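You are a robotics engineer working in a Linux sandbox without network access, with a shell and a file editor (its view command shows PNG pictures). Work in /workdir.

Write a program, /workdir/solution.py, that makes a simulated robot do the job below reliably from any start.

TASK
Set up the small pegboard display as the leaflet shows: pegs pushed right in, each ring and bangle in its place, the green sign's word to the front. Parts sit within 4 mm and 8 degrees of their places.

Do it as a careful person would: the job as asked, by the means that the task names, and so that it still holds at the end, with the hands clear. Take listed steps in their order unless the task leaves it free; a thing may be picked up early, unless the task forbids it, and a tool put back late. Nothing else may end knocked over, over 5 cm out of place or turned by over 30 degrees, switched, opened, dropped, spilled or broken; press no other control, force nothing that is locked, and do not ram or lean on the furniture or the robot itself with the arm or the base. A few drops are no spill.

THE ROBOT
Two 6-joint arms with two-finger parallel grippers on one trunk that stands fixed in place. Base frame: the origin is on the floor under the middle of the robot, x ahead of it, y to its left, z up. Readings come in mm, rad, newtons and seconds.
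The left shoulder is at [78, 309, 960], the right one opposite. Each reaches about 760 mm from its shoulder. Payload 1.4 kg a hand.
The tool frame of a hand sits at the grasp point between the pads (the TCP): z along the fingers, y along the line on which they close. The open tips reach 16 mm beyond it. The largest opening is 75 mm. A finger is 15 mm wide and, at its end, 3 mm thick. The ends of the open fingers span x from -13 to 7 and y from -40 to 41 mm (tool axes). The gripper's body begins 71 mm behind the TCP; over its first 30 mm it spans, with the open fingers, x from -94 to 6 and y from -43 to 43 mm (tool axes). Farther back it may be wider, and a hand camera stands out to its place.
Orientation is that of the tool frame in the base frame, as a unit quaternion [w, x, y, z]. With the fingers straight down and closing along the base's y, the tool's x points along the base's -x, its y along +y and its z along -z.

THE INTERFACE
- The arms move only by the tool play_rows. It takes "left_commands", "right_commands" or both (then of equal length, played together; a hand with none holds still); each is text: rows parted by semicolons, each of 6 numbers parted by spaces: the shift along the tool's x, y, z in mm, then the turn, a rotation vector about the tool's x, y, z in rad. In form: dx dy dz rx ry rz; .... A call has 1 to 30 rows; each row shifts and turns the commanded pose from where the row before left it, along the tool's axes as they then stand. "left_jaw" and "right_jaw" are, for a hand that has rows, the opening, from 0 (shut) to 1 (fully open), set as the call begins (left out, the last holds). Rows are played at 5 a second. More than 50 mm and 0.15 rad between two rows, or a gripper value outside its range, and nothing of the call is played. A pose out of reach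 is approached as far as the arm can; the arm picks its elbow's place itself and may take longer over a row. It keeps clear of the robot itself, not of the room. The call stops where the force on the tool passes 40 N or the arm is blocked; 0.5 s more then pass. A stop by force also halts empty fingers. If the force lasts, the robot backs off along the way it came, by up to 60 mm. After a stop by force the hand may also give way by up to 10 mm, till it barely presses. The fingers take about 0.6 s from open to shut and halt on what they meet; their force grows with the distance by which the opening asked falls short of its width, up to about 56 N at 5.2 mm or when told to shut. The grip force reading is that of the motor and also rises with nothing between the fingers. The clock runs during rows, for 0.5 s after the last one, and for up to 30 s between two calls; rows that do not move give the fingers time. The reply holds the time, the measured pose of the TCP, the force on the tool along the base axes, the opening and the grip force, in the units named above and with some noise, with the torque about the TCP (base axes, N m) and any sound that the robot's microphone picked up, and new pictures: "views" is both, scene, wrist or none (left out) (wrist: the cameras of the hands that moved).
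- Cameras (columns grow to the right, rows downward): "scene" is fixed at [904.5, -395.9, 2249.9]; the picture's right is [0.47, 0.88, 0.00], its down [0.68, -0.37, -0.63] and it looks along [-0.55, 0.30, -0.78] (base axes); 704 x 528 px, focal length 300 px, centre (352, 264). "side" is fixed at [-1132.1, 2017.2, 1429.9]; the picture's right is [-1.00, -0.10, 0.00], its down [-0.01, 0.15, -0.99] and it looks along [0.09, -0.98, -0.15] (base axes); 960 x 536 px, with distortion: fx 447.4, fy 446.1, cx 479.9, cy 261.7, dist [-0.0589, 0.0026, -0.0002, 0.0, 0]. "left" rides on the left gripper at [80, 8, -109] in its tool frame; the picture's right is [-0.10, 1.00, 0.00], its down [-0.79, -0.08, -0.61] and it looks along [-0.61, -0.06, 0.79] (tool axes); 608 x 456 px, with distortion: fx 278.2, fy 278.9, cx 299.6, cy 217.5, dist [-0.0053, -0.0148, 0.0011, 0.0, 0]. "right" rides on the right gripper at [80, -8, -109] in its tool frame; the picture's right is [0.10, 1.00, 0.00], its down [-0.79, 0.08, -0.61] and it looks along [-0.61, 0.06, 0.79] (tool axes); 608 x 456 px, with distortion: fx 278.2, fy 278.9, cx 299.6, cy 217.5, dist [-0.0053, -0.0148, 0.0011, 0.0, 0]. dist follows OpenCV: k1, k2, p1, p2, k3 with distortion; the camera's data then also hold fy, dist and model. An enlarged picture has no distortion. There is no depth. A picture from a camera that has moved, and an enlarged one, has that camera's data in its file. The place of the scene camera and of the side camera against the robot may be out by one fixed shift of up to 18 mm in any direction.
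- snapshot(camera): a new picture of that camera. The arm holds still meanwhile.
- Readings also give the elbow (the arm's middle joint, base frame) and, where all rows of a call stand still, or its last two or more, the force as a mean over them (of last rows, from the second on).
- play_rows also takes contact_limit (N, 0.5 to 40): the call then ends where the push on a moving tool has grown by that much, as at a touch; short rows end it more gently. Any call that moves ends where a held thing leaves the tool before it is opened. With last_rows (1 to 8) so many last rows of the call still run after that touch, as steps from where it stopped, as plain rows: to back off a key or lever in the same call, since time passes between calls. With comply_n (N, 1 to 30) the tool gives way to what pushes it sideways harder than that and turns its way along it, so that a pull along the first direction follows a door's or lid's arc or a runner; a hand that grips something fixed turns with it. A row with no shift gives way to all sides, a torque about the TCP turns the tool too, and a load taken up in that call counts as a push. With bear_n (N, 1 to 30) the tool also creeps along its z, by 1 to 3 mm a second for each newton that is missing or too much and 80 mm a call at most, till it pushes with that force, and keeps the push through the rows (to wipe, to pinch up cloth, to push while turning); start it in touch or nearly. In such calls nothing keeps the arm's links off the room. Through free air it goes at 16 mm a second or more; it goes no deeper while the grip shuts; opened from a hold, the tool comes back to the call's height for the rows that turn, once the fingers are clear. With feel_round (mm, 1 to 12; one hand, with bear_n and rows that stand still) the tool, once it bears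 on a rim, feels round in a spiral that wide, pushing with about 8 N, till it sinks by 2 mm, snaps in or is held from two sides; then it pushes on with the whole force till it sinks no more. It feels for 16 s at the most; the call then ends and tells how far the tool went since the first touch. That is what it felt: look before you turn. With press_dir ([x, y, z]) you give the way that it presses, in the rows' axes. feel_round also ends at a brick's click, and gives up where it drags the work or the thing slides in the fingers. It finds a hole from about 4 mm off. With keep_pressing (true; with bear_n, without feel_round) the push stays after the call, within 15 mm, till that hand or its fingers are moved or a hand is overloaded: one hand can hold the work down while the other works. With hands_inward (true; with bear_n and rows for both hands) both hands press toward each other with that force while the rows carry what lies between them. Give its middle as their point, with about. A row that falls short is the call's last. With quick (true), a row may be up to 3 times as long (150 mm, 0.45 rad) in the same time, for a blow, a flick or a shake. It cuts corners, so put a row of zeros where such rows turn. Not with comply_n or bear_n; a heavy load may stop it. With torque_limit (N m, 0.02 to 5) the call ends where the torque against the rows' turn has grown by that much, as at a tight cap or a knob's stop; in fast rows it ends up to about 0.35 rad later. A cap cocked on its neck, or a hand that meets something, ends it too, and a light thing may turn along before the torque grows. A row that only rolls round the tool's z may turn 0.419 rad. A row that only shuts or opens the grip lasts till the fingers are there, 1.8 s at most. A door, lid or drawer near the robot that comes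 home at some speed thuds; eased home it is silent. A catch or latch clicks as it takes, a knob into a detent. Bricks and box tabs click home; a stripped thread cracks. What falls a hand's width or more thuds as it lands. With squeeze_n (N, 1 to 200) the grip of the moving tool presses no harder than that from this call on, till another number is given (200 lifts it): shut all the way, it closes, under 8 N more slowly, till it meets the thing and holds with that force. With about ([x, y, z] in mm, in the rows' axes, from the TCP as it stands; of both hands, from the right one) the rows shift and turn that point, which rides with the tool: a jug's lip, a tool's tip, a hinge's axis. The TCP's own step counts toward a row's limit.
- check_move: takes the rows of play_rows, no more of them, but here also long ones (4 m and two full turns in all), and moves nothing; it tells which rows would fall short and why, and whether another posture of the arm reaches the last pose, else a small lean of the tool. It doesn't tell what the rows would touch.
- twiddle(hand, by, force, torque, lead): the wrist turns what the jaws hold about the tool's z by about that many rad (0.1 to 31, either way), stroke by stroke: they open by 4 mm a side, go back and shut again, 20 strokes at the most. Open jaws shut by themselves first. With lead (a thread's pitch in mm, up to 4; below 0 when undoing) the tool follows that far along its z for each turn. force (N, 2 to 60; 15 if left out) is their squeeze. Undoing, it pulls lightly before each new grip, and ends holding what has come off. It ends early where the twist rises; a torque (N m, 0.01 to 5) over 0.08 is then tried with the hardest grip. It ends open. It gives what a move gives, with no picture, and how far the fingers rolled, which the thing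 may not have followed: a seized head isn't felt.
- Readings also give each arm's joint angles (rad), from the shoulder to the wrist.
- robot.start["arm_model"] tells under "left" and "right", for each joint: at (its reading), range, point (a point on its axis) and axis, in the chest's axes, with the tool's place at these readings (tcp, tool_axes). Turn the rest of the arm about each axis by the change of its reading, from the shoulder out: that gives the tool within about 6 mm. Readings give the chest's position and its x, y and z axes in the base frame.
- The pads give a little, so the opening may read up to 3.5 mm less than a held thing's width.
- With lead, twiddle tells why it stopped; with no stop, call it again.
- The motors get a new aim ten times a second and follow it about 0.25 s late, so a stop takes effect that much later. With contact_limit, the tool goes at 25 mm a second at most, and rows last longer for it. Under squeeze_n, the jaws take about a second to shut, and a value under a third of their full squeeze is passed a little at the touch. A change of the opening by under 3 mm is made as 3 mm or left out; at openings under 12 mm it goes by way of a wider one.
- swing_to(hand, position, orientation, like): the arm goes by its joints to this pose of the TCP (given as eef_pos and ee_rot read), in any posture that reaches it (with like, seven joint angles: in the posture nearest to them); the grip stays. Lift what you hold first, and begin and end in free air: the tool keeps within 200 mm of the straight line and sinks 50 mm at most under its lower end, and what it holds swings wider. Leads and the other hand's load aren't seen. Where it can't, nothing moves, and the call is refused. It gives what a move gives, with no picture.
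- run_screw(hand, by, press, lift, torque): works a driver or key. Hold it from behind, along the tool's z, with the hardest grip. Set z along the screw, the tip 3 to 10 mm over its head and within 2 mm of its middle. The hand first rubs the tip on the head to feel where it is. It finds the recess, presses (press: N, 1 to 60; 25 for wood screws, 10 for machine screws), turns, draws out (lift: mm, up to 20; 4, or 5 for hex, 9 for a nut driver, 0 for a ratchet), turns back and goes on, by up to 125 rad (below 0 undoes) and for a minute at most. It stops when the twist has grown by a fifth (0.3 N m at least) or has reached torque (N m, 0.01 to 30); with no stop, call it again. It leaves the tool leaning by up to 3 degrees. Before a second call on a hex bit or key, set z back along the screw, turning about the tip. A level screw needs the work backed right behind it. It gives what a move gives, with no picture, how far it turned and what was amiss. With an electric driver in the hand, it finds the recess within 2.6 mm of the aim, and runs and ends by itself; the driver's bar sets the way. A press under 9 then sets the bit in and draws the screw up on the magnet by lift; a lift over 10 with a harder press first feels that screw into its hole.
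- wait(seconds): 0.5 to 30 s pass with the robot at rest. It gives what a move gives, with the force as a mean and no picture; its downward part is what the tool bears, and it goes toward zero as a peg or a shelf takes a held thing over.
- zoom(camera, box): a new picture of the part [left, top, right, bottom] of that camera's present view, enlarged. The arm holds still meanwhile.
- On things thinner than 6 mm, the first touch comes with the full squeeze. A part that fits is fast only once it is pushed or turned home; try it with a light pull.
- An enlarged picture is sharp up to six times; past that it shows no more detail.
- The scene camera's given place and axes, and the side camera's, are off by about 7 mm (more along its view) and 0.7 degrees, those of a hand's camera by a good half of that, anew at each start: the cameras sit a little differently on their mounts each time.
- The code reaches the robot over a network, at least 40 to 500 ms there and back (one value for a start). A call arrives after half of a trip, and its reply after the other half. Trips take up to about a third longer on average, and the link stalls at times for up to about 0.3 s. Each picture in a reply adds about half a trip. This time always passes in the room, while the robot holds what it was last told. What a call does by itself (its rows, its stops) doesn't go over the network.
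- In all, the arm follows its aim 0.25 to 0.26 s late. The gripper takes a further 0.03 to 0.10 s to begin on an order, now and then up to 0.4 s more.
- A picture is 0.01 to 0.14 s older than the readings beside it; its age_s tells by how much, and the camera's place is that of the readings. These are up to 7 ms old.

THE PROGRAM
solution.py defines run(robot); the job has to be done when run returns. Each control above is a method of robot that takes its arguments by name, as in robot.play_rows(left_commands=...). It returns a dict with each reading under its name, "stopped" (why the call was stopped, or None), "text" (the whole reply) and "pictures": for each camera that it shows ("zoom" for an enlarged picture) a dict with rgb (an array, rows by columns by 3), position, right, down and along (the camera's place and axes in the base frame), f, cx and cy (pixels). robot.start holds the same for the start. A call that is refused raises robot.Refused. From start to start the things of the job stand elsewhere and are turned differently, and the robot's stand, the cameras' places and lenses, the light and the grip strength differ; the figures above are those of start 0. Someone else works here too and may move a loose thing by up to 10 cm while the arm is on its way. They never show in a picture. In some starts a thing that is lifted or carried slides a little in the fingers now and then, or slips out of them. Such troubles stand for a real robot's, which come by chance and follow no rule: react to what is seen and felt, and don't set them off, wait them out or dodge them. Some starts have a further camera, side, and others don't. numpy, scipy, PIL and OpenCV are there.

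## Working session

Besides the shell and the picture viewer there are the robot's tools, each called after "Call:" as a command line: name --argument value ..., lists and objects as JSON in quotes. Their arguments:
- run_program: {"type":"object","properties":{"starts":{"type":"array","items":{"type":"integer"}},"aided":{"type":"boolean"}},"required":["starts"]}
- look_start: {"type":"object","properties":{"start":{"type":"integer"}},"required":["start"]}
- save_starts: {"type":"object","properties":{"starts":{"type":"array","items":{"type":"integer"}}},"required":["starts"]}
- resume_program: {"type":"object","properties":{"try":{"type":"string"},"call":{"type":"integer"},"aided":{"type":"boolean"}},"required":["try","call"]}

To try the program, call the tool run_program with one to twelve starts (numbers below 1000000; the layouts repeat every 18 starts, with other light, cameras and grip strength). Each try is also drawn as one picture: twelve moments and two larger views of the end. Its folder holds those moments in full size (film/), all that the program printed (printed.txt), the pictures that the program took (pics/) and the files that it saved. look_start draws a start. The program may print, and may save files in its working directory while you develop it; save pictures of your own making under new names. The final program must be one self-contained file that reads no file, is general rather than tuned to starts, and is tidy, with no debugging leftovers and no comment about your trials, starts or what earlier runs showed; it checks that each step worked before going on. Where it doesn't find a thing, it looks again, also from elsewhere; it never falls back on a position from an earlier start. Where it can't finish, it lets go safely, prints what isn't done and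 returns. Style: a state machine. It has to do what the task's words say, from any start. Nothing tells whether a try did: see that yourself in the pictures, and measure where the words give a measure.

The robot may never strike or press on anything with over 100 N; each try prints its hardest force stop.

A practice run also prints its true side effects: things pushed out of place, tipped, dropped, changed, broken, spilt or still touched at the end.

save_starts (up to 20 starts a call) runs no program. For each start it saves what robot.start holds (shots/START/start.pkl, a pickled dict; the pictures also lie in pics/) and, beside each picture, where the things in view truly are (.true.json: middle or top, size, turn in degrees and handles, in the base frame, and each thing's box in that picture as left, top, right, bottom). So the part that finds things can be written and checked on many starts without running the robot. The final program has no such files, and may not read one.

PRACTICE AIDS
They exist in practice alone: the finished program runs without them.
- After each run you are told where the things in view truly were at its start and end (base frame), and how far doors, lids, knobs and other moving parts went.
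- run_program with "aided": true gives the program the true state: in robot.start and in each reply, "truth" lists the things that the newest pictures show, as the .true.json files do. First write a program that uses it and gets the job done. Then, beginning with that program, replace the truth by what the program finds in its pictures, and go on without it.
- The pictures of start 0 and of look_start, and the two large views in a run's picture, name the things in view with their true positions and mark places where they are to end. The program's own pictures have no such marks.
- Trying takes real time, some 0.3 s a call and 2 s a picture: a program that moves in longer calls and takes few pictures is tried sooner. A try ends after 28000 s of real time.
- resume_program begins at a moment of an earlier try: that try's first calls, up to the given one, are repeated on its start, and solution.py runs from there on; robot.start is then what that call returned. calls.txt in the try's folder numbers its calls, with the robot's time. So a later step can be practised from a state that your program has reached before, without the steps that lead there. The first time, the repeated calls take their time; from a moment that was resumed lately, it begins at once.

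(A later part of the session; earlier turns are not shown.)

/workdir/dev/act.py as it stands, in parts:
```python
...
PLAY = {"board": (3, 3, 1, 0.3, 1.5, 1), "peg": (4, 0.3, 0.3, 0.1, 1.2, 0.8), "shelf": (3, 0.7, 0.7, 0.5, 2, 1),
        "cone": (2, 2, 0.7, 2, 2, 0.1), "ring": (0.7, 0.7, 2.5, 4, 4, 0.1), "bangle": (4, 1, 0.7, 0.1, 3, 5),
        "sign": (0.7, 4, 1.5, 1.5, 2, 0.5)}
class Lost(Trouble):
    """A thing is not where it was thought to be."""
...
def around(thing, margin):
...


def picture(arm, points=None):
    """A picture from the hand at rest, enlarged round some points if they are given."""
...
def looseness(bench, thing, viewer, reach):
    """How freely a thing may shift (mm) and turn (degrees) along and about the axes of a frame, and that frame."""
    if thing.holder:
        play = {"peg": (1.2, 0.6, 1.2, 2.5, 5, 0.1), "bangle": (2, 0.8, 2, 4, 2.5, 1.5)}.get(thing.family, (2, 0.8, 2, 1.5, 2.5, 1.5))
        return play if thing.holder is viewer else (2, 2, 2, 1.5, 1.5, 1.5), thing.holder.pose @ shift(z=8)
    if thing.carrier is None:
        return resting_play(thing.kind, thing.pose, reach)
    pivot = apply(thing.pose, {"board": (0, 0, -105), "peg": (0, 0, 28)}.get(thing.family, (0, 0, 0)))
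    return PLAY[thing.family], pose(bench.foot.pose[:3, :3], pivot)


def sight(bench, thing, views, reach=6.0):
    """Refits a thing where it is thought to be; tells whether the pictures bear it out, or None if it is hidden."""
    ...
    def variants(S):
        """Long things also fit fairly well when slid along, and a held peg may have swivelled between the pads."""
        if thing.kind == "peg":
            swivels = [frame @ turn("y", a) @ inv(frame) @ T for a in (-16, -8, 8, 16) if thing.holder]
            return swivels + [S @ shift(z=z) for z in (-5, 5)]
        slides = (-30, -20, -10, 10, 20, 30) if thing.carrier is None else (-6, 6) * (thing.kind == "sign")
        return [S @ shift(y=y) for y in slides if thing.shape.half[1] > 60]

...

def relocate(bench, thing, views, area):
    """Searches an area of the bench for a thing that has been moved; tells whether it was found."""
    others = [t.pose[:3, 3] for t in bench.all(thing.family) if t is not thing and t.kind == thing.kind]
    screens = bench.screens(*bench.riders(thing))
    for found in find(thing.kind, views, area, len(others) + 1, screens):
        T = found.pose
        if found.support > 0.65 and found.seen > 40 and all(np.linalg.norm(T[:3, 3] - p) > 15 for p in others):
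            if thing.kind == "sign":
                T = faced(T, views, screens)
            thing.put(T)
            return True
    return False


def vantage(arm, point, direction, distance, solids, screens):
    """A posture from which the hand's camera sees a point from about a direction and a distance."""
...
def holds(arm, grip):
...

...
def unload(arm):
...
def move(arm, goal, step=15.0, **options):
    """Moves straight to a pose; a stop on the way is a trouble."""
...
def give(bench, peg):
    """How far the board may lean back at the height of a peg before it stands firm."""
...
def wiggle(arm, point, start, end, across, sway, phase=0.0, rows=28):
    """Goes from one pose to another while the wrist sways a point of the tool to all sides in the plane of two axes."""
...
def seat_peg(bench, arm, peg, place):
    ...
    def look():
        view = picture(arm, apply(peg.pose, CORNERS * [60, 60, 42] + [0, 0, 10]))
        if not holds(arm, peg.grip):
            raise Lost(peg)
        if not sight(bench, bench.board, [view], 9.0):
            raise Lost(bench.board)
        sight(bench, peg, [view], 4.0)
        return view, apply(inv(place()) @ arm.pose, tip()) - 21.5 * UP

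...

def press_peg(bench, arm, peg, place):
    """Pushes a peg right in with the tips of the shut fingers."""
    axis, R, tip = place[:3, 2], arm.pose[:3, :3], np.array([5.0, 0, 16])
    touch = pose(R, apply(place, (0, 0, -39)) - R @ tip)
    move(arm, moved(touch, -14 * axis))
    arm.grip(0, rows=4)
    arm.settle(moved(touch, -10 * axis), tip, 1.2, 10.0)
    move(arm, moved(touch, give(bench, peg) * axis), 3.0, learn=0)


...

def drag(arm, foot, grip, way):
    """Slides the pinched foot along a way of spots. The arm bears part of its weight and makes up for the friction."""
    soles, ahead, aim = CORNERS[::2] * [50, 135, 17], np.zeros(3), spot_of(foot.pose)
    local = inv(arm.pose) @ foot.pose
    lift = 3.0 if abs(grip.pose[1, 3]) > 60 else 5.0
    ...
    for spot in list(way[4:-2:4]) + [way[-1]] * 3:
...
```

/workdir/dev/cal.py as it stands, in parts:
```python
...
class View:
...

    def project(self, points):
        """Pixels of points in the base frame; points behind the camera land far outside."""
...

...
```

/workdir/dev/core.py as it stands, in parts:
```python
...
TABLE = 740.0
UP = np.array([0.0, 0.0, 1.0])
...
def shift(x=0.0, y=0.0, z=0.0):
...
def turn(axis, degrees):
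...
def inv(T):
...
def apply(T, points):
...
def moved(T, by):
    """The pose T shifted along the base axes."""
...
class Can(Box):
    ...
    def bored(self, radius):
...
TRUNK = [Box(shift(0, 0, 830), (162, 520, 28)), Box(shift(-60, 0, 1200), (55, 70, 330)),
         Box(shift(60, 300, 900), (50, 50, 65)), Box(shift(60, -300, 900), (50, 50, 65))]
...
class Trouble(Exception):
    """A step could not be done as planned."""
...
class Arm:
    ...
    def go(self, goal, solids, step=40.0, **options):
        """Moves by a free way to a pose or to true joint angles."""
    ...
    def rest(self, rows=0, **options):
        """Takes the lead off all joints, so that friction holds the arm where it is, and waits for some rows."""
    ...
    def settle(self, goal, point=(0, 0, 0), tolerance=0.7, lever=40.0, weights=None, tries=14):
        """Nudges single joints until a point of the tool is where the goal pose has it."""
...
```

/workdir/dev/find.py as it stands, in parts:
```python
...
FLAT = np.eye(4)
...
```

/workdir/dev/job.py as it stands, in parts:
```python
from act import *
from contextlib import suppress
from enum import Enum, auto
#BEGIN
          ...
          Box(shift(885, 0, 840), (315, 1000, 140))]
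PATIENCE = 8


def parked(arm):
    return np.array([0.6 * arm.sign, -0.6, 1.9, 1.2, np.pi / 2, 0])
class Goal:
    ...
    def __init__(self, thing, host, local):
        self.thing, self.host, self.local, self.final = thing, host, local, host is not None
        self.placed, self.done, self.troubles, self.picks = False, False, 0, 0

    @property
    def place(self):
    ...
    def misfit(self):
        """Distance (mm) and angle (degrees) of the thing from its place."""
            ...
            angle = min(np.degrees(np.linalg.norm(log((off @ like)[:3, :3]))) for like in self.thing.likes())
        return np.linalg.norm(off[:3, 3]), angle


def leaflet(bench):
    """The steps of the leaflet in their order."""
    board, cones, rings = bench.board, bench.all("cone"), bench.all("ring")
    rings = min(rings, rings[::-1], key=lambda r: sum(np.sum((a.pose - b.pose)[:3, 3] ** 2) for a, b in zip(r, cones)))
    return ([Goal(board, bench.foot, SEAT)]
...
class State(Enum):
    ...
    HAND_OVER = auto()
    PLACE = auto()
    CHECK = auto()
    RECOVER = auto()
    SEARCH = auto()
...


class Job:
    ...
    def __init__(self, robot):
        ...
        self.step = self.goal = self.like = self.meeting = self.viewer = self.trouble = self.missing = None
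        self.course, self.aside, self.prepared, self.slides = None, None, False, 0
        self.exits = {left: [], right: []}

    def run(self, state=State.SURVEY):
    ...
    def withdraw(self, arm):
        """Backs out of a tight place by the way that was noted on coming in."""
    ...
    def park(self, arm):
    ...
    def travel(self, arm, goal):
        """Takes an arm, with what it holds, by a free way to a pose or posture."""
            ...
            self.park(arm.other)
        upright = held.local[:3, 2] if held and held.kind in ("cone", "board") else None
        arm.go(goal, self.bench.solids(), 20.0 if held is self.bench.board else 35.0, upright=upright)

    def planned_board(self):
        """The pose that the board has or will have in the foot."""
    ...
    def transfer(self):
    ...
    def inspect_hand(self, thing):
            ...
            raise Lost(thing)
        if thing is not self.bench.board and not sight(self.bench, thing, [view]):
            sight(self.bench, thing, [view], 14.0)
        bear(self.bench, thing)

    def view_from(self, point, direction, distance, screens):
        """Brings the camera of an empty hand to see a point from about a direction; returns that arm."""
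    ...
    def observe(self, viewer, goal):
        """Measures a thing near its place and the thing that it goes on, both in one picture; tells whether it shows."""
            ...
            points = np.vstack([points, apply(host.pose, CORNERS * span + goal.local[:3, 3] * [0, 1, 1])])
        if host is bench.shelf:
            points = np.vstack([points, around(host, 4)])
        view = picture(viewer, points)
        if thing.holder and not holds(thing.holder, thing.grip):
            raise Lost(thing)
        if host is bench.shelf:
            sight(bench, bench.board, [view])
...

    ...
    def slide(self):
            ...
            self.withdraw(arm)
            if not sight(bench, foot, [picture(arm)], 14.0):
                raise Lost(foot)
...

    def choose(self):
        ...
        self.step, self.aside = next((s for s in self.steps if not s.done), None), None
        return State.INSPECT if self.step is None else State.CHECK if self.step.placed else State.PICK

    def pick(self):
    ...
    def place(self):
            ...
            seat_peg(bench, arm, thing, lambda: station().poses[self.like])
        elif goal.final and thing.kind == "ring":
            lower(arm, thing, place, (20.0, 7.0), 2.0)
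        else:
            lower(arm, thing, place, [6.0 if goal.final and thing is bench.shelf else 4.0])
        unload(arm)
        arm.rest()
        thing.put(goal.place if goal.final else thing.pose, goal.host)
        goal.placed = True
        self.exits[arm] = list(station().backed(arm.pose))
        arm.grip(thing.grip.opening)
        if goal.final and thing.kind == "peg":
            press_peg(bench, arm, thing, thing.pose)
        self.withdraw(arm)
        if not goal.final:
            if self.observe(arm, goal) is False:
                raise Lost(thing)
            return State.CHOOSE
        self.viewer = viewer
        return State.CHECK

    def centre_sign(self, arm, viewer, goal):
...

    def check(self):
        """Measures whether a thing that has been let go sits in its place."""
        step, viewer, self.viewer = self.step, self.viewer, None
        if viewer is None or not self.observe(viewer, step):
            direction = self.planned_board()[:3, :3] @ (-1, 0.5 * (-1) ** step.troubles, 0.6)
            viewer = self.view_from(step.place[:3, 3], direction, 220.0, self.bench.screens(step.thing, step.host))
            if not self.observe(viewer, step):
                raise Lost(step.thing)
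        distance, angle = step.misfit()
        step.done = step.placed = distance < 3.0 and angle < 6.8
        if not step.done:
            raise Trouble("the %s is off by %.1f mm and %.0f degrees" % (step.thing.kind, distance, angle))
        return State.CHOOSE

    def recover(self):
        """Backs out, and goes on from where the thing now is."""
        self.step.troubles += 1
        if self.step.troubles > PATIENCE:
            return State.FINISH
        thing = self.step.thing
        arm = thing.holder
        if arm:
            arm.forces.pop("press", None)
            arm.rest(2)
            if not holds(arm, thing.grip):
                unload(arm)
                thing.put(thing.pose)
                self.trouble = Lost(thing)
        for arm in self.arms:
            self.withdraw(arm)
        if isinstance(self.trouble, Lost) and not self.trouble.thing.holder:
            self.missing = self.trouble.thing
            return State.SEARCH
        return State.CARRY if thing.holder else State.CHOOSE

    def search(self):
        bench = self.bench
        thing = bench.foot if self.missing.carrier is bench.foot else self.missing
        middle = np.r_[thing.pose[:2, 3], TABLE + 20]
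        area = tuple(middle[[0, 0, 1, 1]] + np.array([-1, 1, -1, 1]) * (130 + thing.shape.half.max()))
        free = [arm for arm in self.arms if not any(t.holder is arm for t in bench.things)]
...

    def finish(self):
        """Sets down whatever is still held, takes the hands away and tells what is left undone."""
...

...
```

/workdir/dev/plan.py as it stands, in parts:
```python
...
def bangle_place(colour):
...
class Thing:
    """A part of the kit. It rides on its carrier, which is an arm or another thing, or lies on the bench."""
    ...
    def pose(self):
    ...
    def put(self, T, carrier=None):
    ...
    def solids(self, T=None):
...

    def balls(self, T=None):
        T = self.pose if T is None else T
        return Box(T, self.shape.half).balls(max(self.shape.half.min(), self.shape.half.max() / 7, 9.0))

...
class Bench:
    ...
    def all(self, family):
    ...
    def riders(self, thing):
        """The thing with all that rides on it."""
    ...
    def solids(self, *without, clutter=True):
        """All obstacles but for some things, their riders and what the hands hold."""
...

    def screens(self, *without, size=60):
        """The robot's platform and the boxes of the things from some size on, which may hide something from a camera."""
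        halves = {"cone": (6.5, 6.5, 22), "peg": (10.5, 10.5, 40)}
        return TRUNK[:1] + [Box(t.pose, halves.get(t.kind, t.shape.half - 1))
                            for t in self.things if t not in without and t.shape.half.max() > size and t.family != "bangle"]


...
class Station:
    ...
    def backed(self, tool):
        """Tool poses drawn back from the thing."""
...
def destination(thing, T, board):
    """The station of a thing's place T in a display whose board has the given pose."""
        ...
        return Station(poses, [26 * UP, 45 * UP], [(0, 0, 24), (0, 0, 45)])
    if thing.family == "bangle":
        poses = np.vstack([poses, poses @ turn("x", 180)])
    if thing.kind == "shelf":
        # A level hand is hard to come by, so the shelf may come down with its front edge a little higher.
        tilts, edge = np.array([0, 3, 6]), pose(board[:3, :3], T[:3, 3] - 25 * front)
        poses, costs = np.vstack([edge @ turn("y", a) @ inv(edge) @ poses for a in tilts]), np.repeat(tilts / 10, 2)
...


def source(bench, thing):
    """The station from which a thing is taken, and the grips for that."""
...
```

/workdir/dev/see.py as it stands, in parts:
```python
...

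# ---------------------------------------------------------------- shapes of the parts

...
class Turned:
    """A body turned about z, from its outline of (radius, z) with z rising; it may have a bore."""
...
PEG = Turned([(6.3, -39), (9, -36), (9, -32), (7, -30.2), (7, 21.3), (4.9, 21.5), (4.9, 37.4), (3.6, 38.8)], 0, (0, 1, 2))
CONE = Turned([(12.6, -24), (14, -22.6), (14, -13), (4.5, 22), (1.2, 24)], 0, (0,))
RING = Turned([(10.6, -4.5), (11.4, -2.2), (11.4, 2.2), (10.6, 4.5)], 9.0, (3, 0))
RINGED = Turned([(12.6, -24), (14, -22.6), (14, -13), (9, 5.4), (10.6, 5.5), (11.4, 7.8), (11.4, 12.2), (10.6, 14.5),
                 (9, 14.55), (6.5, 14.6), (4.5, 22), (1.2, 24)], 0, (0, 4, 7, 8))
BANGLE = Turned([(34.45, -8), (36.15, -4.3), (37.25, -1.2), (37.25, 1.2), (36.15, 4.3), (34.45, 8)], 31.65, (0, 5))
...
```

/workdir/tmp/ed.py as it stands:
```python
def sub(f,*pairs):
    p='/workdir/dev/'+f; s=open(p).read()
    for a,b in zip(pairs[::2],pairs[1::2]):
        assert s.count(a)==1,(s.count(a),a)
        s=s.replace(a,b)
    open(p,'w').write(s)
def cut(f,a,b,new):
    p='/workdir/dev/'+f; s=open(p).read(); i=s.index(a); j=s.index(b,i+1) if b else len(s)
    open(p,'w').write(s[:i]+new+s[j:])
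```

```bash
cd /workdir/tmp && python - <<'E'
from ed import *
sub('see.py','CONE = Turned([(12.6, -24), (14, -22.6), (14, -13), (4.5, 22), (1.2, 24)], 0, (0,))','CONE = Turned([(12.5, -24), (13.9, -22.6), (13.9, -13.5), (4.35, 22), (1.2, 24)], 0, (0,))',
'''RINGED = Turned([(12.6, -24), (14, -22.6), (14, -13), (9, 5.4), (10.6, 5.5), (11.4, 7.8), (11.4, 12.2), (10.6, 14.5),
                 (9, 14.55), (6.5, 14.6), (4.5, 22), (1.2, 24)], 0, (0, 4, 7, 8))''','''RINGED = Turned([(12.5, -24), (13.9, -22.6), (13.9, -13.5), (8.8, 5.4), (10.6, 5.5), (11.4, 7.8), (11.4, 12.2), (10.6, 14.5),
                 (9, 14.55), (6.35, 14.6), (4.35, 22), (1.2, 24)], 0, (0, 4, 7, 8))''')
sub('plan.py','''    def balls(self, T=None):
        T = self.pose if T is None else T
''','''    def screens(self):
        """Solids that follow the thing's outline closely."""
        if self.kind == "cone":
            return [Can(self.pose @ shift(z=z), (r, r, 8)) for z, r in ((-16, 13.5), (0, 8.7), (16, 5.5))]
        if self.kind == "peg":
            return self.solids()
        if isinstance(self.shape, Turned):
            return [Can(self.pose, self.shape.half).bored(self.shape.bore)]
        return [Box(self.pose, self.shape.half - 1)]

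    def balls(self, T=None):
        T = self.pose if T is None else T
''')
cut('plan.py','    def screens(self, *without, size=60):','# ------','''    def screens(self, *without, size=60):
        """The robot's platform and the things from some size on, which may hide something from a camera."""
        return TRUNK[:1] + [s for t in self.things if t not in without and t.shape.half.max() > size for s in t.screens()]


''')
sub('plan.py','''    if thing.family == "bangle":
        poses = np.vstack([poses, poses @ turn("x", 180)])
''','''    if thing.family == "bangle":
        # A peg droops in its hole, and so does what hangs on it.
        poses = shift(*T[:3, 3] - UP) @ pose(rot(-0.05 * board[:3, 1])) @ shift(*-T[:3, 3]) @ poses
        poses = np.vstack([poses, poses @ turn("x", 180)])
''')
E
python - <<'E'
import sys; sys.path.insert(0,'/workdir/dev')
from job import *
th=Thing('orange',FLAT); T=bangle_place('orange'); s=destination(th,T,FLAT); print(s.poses[0].round(3)); print(apply(s.poses[0]@inv(T),T[:3,3]+[0,0,-37]),T[:3,3])
E
```

```text
[[ 5.00e-02  0.00e+00  9.99e-01 -3.55e+01]
 [ 0.00e+00  1.00e+00  0.00e+00  9.00e+01]
 [-9.99e-01  0.00e+00  5.00e-02  5.65e+01]
 [ 0.00e+00  0.00e+00  0.00e+00  1.00e+00]]
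[-33.65077074  90.          19.54624037] [-35.5  90.   57.5]
```

```bash
cd /workdir/tmp && python - <<'E'
from ed import *
sub('cal.py','''    def project(self, points):''','''    def corrected(self, by):
        self.pose = by @ self.pose
        self.eye = self.pose[:3, 3]
        return self

    def project(self, points):''')
sub('act.py','''    return PLAY[thing.family], pose(bench.foot.pose[:3, :3], pivot)''','''    scale = max(reach / 9, 1) ** np.array([1, 1, 0, 0, 0, 1]) if thing is bench.board else 1
    return np.multiply(PLAY[thing.family], scale), pose(bench.foot.pose[:3, :3], pivot)''',
'''        """Long things also fit fairly well when slid along, and a held peg may have swivelled between the pads."""
''','''        """Other poses to start from: long things also fit fairly well when slid along, a held peg may have swivelled
        between the pads, a cone may stand on the rim of its recess, and holes are found only from close by."""
''','''        slides = (-30, -20''','''        if thing.kind == "cone" and thing.carrier is bench.shelf:
            return [T @ shift(z=-22) @ turn(axis, a) @ shift(z=24) for axis in "xy" for a in (-9, 9)]
        if thing.carrier is bench.foot:
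            ticks = 7 * np.arange(-(reach // 7), reach // 7 + 1)
            return [T @ shift(x, y) for x in ticks for y in ticks]
        slides = (-30, -20''',
'''def relocate(bench''','''def track(bench, thing, views):
    """Sights a thing, and widens the search as long as the pictures speak against it."""
    for reach in (6.0, 14.0, 22.0)[:3 if thing.shape.half.max() > 100 else 2]:
        shows = sight(bench, thing, views, reach)
        if shows is not False:
            break
    return shows


def relocate(bench''',
'''        if not sight(bench, bench.board, [view], 9.0):''','''        if not track(bench, bench.board, [view]):''')
cut('act.py','def press_peg(','def drag(','''def press_peg(bench, arm, peg, place, extra):
    """Pushes a peg right in with the tips of the shut fingers, which sway so that it does not bind."""
    axis, R, tip = place[:3, 2], arm.pose[:3, :3], np.array([5.0, 0, 16])
    home = pose(R, apply(place, (0, 0, -39)) - 1.5 * UP - R @ tip)
    clear = moved(home, (min((inv(place) @ peg.pose)[2, 3], 0) - 3.5) * axis)
    move(arm, moved(clear, -7 * axis))
    arm.grip(0, rows=4)
    arm.settle(clear, tip, 1.0, 10.0)
    wiggle(arm, tip, clear, moved(home, (0.6 * give(bench, peg) + extra) * axis), place[:3, :2].T, 1.5, rows=21)


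def lower(arm, thing, place, heights=(4.0, 0.0), push=0.0):
    """Brings the held thing down to its place, centring it at each of some heights, and pushes it on (N)."""
    goal, middle = place @ inv(thing.local), thing.local[:3, 3]
    move(arm, moved(goal, (heights[0] + 2) * UP), 6.0)
    for height in heights:
        miss = arm.settle(moved(goal, height * UP), middle, 0.7, 30.0, np.diag([1, 1, 0.6]), 12 if height > 0 else 3)
        if miss > (2.5 if height > 0 else 4.0):
            raise Trouble("the %s does not come down to its place" % thing.kind)
    if push:
        arm.forces["press"] = (middle, -push * UP)
        arm.rest(3)


''')

sub('job.py','''PATIENCE = 8
''','''PATIENCE = 8
# For things that are lowered into place: the heights (mm) at which they are centred, and the push (N) that seats them.
DESCENTS = {"shelf": ((6, 1.5, -1), 0), "ring": ((20, 13, 6.5, 1.5), 3.5), "cone": ((7, 2.5, -0.5), 1), "bangle": ((3, 0), 0)}
''',
'''        self.placed, self.done, self.troubles, self.picks = False, False, 0, 0
''','''        self.placed, self.done, self.picks, self.misses = False, False, 0, 0
''',
'''        return np.linalg.norm(off[:3, 3]), angle
''','''        return np.linalg.norm(off[:3, 3]), angle

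    def sits(self, leniency):
        """Whether the thing is in its place; with a leniency of 1 the limits are nearly those of the task."""
        limits = np.array({"peg": (2.0, 6.5), "ring": (2.8, 4.0), "cone": (2.8, 4.5)}.get(self.thing.kind, (2.8, 6.5)))
        return bool(np.all(self.misfit() < limits + min(leniency, 1) * ((3.8, 7.8) - limits)))
''',
'''    PLACE = auto()
''','''    PLACE = auto()
    PRESS = auto()
''',
'''        self.course, self.aside, self.prepared, self.slides = None, None, False, 0
        self.exits = {left: [], right: []}
''','''        self.course, self.aside, self.prepared, self.inspected, self.slides = None, None, False, False, 0
        self.exits, self.troubles = {left: [], right: []}, Counter()
''',
'''        upright = held.local[:3, 2] if held and held.kind in ("cone", "board") else None
''','''        upright = held.local[:3, 2] if held and (held.kind == "board" or len(self.bench.riders(held)) > 1) else None
''',
'''        if thing is not self.bench.board and not sight(self.bench, thing, [view]):
            sight(self.bench, thing, [view], 14.0)
''','''        if thing is not self.bench.board:
            track(self.bench, thing, [view])
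''',
'''        if host is bench.shelf:
            sight(bench, bench.board, [view])
        if host is not None and sight(bench, host, [view]) is False:
            raise Lost(host)
        shows = sight(bench, thing, [view]) or sight(bench, thing, [view], 14.0)
''','''        for bearer in (bench.board, bench.shelf):
            if host in bench.riders(bearer)[1:]:
                sight(bench, bearer, [view])
        if host is not None and track(bench, host, [view]) is False:
            raise Lost(host)
        shows = track(bench, thing, [view])
''',
'''            if not sight(bench, foot, [picture(arm)], 14.0):''','''            if not track(bench, foot, [picture(arm)]):''',
'''        return State.INSPECT if self.step is None else State.CHECK if self.step.placed else State.PICK
''','''        if self.step is not None and self.step.placed:
            return State.CHECK
        # Once the bangles hang, the parts under them are out of reach.
        if not self.inspected and (self.step is None or self.step.thing is self.bench.all("bangle")[0]):
            return State.INSPECT
        return State.FINISH if self.step is None else State.PICK
''',
'''        elif goal.final and thing.kind == "ring":
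            lower(arm, thing, place, (20.0, 7.0), 2.0)
        else:
            lower(arm, thing, place, [6.0 if goal.final and thing is bench.shelf else 4.0])
        unload(arm)
        arm.rest()
        thing.put(goal.place if goal.final else thing.pose, goal.host)
        goal.placed = True
''','''        else:
            lower(arm, thing, place, *DESCENTS[thing.family] if goal.final else ())
        unload(arm)
        arm.rest()
        thing.put(goal.place if goal.final and thing.kind != "peg" else thing.pose, goal.host)
        goal.placed, self.inspected, self.viewer = True, False, viewer
''',
'''            press_peg(bench, arm, thing, thing.pose)
        self.withdraw(arm)
        if not goal.final:
            if self.observe(arm, goal) is False:
                raise Lost(thing)
            return State.CHOOSE
        self.viewer = viewer
        return State.CHECK
''','''            return State.PRESS
        self.withdraw(arm)
        if goal.final:
            return State.CHECK
        self.viewer = None
        if self.observe(arm, goal) is False:
            raise Lost(thing)
        return State.CHOOSE

    def press(self):
        """Pushes a peg right in, with the hand that has just had it if there is one."""
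        bench, step, arm = self.bench, self.step, self.viewer
        if arm is None or not self.exits[arm]:
            cost, arm, grip, like = self.transfer().pick()
            if arm is None:
                raise Trouble("no hand gets at the peg")
            station = source(bench, step.thing)[0]
            hovers = list(station.backed(station.poses[like] @ grip.pose))
            self.travel(arm, hovers[1])
            self.exits[arm] = hovers
            self.observe(arm, step)
        press_peg(bench, arm, step.thing, step.place, min(1.5 * step.misses, 4))
        step.thing.put(step.place, step.host)
        self.withdraw(arm)
        self.viewer, self.inspected = arm, False
        return State.CHECK
''')
cut('job.py','    def check(self):','    def finish(self):','''    def check(self):
        """Measures whether a thing that has been let go sits in its place. A cone shows that only from the front."""
        step, thing, viewer, self.viewer = self.step, self.step.thing, self.viewer, None
        if viewer is None or thing.kind == "cone" or not self.observe(viewer, step):
            direction = self.planned_board()[:3, :3] @ (-1, 0.5 * (-1) ** self.troubles[step], 0.6)
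            viewer = self.view_from(step.place[:3, 3], direction, 220.0, self.bench.screens(thing, step.host))
            if not self.observe(viewer, step):
                raise Lost(thing)
        step.done = step.sits(step.misses / 4) or step.misses >= 6
        return State.CHOOSE if step.done else self.redo(step)

    def redo(self, step):
        print("the %s is off by %.1f mm and %.0f degrees" % (step.thing.kind, *step.misfit()))
        self.step, step.done, step.misses = step, False, step.misses + 1
        step.placed = step.thing.kind == "peg" and step.misfit()[0] < 13
        return State.PRESS if step.placed else State.PICK

    def inspect(self):
        """Measures all mounted parts with both cameras at once, and goes back to the first that is amiss."""
        bench, board, seen = self.bench, self.bench.board, {}
        self.step = None
        for arm in self.arms:
            self.park(arm)
        for arm in self.arms:
            direction = board.pose[:3, :3] @ (-1, 0.55 * arm.sign, 0.4)
            q = vantage(arm, apply(board.pose, (-30, 0, 15)), direction, 290.0, bench.solids(), TRUNK)
            if q is not None:
                arm.go(q, bench.solids())
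                if not track(bench, board, [picture(arm, around(board, 10))]):
                    raise Lost(board)
                seen[arm] = board.pose
        for step in [s for s in self.steps[1:] if s.done and seen]:
            for thing in [step.host] * (step.thing.kind == "ring") + [step.thing]:
                if step.thing.kind != "cone":
                    views = [picture(arm, around(thing, 14)).corrected(board.pose @ inv(B)) for arm, B in seen.items()]
                    shows = track(bench, thing, views)
            if shows is False:
                step.done = False
                return State.CHOOSE
            if not step.sits(0.6 + step.misses / 8) and step.misses < 6:
                return self.redo(step)
        self.inspected = True
        return State.CHOOSE

    def recover(self):
        """Backs out, and goes on from where things now are."""
        self.troubles[self.step] += 1
        if self.troubles[self.step] > PATIENCE:
            return State.FINISH
        if self.bench is None:
            return State.SURVEY
        for thing in [t for t in self.bench.things if t.holder]:
            arm = thing.holder
            arm.forces.pop("press", None)
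            arm.rest(2)
            if not holds(arm, thing.grip):
                unload(arm)
                thing.put(thing.pose)
                self.step.placed, self.trouble = False, Lost(thing)
        for arm in self.arms:
            self.withdraw(arm)
        self.viewer = None
        if isinstance(self.trouble, Lost) and not self.trouble.thing.holder:
            self.missing = self.trouble.thing
            return State.SEARCH
        return self.resume()

    def resume(self):
        return State.CARRY if self.step and self.step.thing.holder else State.CHOOSE

    def search(self):
        """Looks for a missing thing: at its place if it was mounted, round about, and then all over the bench."""
        bench = self.bench
        thing = bench.board if self.missing is bench.board.carrier else self.missing
        if thing.carrier is not None and self.still_mounted(thing):
            return self.resume()
        here, rise = np.r_[thing.pose[:2, 3], TABLE + 20], 0.4 if thing is bench.board else 1
        near = tuple(here[[0, 0, 1, 1]] + np.array([-1, 1, -1, 1]) * (130 + thing.shape.half.max()))
        close = [(here, direction) for direction in ((-0.3, 0, 1), (-0.6, -0.7, rise), (-0.6, 0.7, rise))]
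        wide = [(np.array([x, y, TABLE]), (-0.3, -y / 600, 1)) for y in (-330, -110, 110, 330) for x in (300, 600)]
        views = []
        for area, lookouts in ((near, close), (BENCH, wide)):
            for point, direction in lookouts:
                with suppress(Trouble):
                    views.append(picture(self.view_from(point, direction, 260.0, bench.screens(thing))))
            if views and relocate(bench, thing, views, area):
                break
        else:
            raise Lost(thing)
        for step in self.steps:
            if step.thing is thing and thing.carrier is None:
                step.placed = step.done = False
        self.prepared &= thing is not bench.foot
        self.missing = next((t for t in bench.riders(thing)[1:] if thing.carrier is None and not track(bench, t, views)), None)
        if self.missing is None:
            self.missing = thing
            return self.resume()
        return State.SEARCH

    def still_mounted(self, thing):
        """Looks from the front whether a thing is at its place after all."""
        bench = self.bench
        bearers = [t for t in (bench.board, bench.shelf, *bench.all("cone")) if thing in bench.riders(t)[1:]]
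        for side in (0.1, -0.6, 0.6):
            with suppress(Trouble):
                direction = self.planned_board()[:3, :3] @ (-1, side, 0.5)
                arm = self.view_from(thing.pose[:3, 3], direction, 290.0, bench.screens(thing, *bearers))
                shows = [track(bench, t, [picture(arm, around(t, 25))]) for t in bearers + [thing]]
                if shows[-1]:
                    return True
        return False

''')
sub('job.py','from contextlib import suppress','from collections import Counter\nfrom contextlib import suppress',
'''            if not step.done:
                print(''','''            if not (step.done and step.sits(1)):
                print(''')
s=open('build.py').read().replace('from contextlib import suppress\nfrom enum','from collections import Counter\nfrom contextlib import suppress\nfrom enum'); open('build.py','w').write(s)
E
```

```text
(no output)
```

```bash
cd /workdir; ls; ls dev tmp; wc -l dev/*.py
```

```text
dev
pics
runs
shots
solution.py
start0
tmp
dev:
__pycache__
act.py
cal.py
core.py
dbg.py
find.py
job.py
plan.py
rec.py
see.py
tmplook.py
tmpsurvey.py
tmpx.py

tmp:
__pycache__
a.png
a.txt
al0.pkl
al1.pkl
al10.pkl
al11.pkl
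al12.pkl
al13.pkl
al14.pkl
al15.pkl
al16.pkl
al17.pkl
al2.pkl
al3.pkl
al4.pkl
al5.pkl
al6.pkl
al7.pkl
al8.pkl
al9.pkl
b.txt
b1.py
b5.py
b6.py
b7.py
bench.py
build.py
built.py
c1.txt
c2.txt
c3.txt
c4.txt
cal1.py
cal2.py
cl.py
col.pkl
col.py
col2.py
design.py
det1.py
det2.py
dg.py
diag1.py
diag2.py
diag3.py
diag4.py
diag5.py
diag_free.pkl
diag_tracks.pkl
draw.py
dry.py
dry10.pkl
dry11.pkl
dry12.pkl
dry13.pkl
dry14.pkl
dry16.pkl
dry17.pkl
dry2.pkl
dry3.pkl
dry8.pkl
dry9.pkl
dryA.txt
dryB.txt
dryC.txt
ed.py
exp_board.py
exp_insert.py
exp_peg.py
f.py
fk.py
fp.py
fr.py
full.sh
kp.py
kp2.py
ld.py
lg.py
list.py
m.jpg
m.png
m2.png
mk.py
mon.sh
mon.txt
mont.py
o
o1.txt
o17.png
o2.txt
o9.png
o_011_start0.png
o_011_start10.png
o_014_start8.png
o_022_start11.png
ortho.py
ov.py
ov2.py
ow.py
prof.py
pv.py
reach1.py
rect.py
res.sh
rf.py
rk.py
sag.py
sg.py
show.sh
slab.py
t1.py
t2.py
t3.py
t4.py
t5.py
t6.py
t7.py
t8.py
t9.py
tr.py
tru.py
us.py
vote.py
w0.pkl
w1.pkl
w10.pkl
w11.pkl
w12.pkl
w13.pkl
w14.pkl
w15.pkl
w16.pkl
w17.pkl
w2.pkl
w3.pkl
w4.pkl
w5.pkl
w6.pkl
w7.pkl
w8.pkl
w9.pkl
wd.py
   335 dev/act.py
   223 dev/cal.py
   599 dev/core.py
   122 dev/dbg.py
   190 dev/find.py
   609 dev/job.py
   567 dev/plan.py
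    25 dev/rec.py
   253 dev/see.py
    39 dev/tmplook.py
    17 dev/tmpsurvey.py
    38 dev/tmpx.py
  3017 total
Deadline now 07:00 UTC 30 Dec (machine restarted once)
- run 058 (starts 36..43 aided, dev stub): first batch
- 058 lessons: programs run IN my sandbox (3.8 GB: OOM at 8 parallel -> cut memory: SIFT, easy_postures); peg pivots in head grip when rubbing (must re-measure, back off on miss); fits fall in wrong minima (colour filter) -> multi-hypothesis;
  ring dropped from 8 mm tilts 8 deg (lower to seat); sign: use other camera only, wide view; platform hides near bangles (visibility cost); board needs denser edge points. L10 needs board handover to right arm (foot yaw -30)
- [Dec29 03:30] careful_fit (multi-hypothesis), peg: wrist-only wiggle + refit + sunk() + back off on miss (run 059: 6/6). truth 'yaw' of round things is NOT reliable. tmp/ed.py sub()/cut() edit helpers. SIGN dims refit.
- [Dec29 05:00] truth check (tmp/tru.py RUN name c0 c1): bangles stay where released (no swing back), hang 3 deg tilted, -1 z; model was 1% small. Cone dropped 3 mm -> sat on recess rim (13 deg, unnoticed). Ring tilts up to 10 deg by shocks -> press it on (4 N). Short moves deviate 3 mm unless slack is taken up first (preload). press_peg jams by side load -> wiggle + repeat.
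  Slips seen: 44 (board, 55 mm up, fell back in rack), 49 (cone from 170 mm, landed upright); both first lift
```

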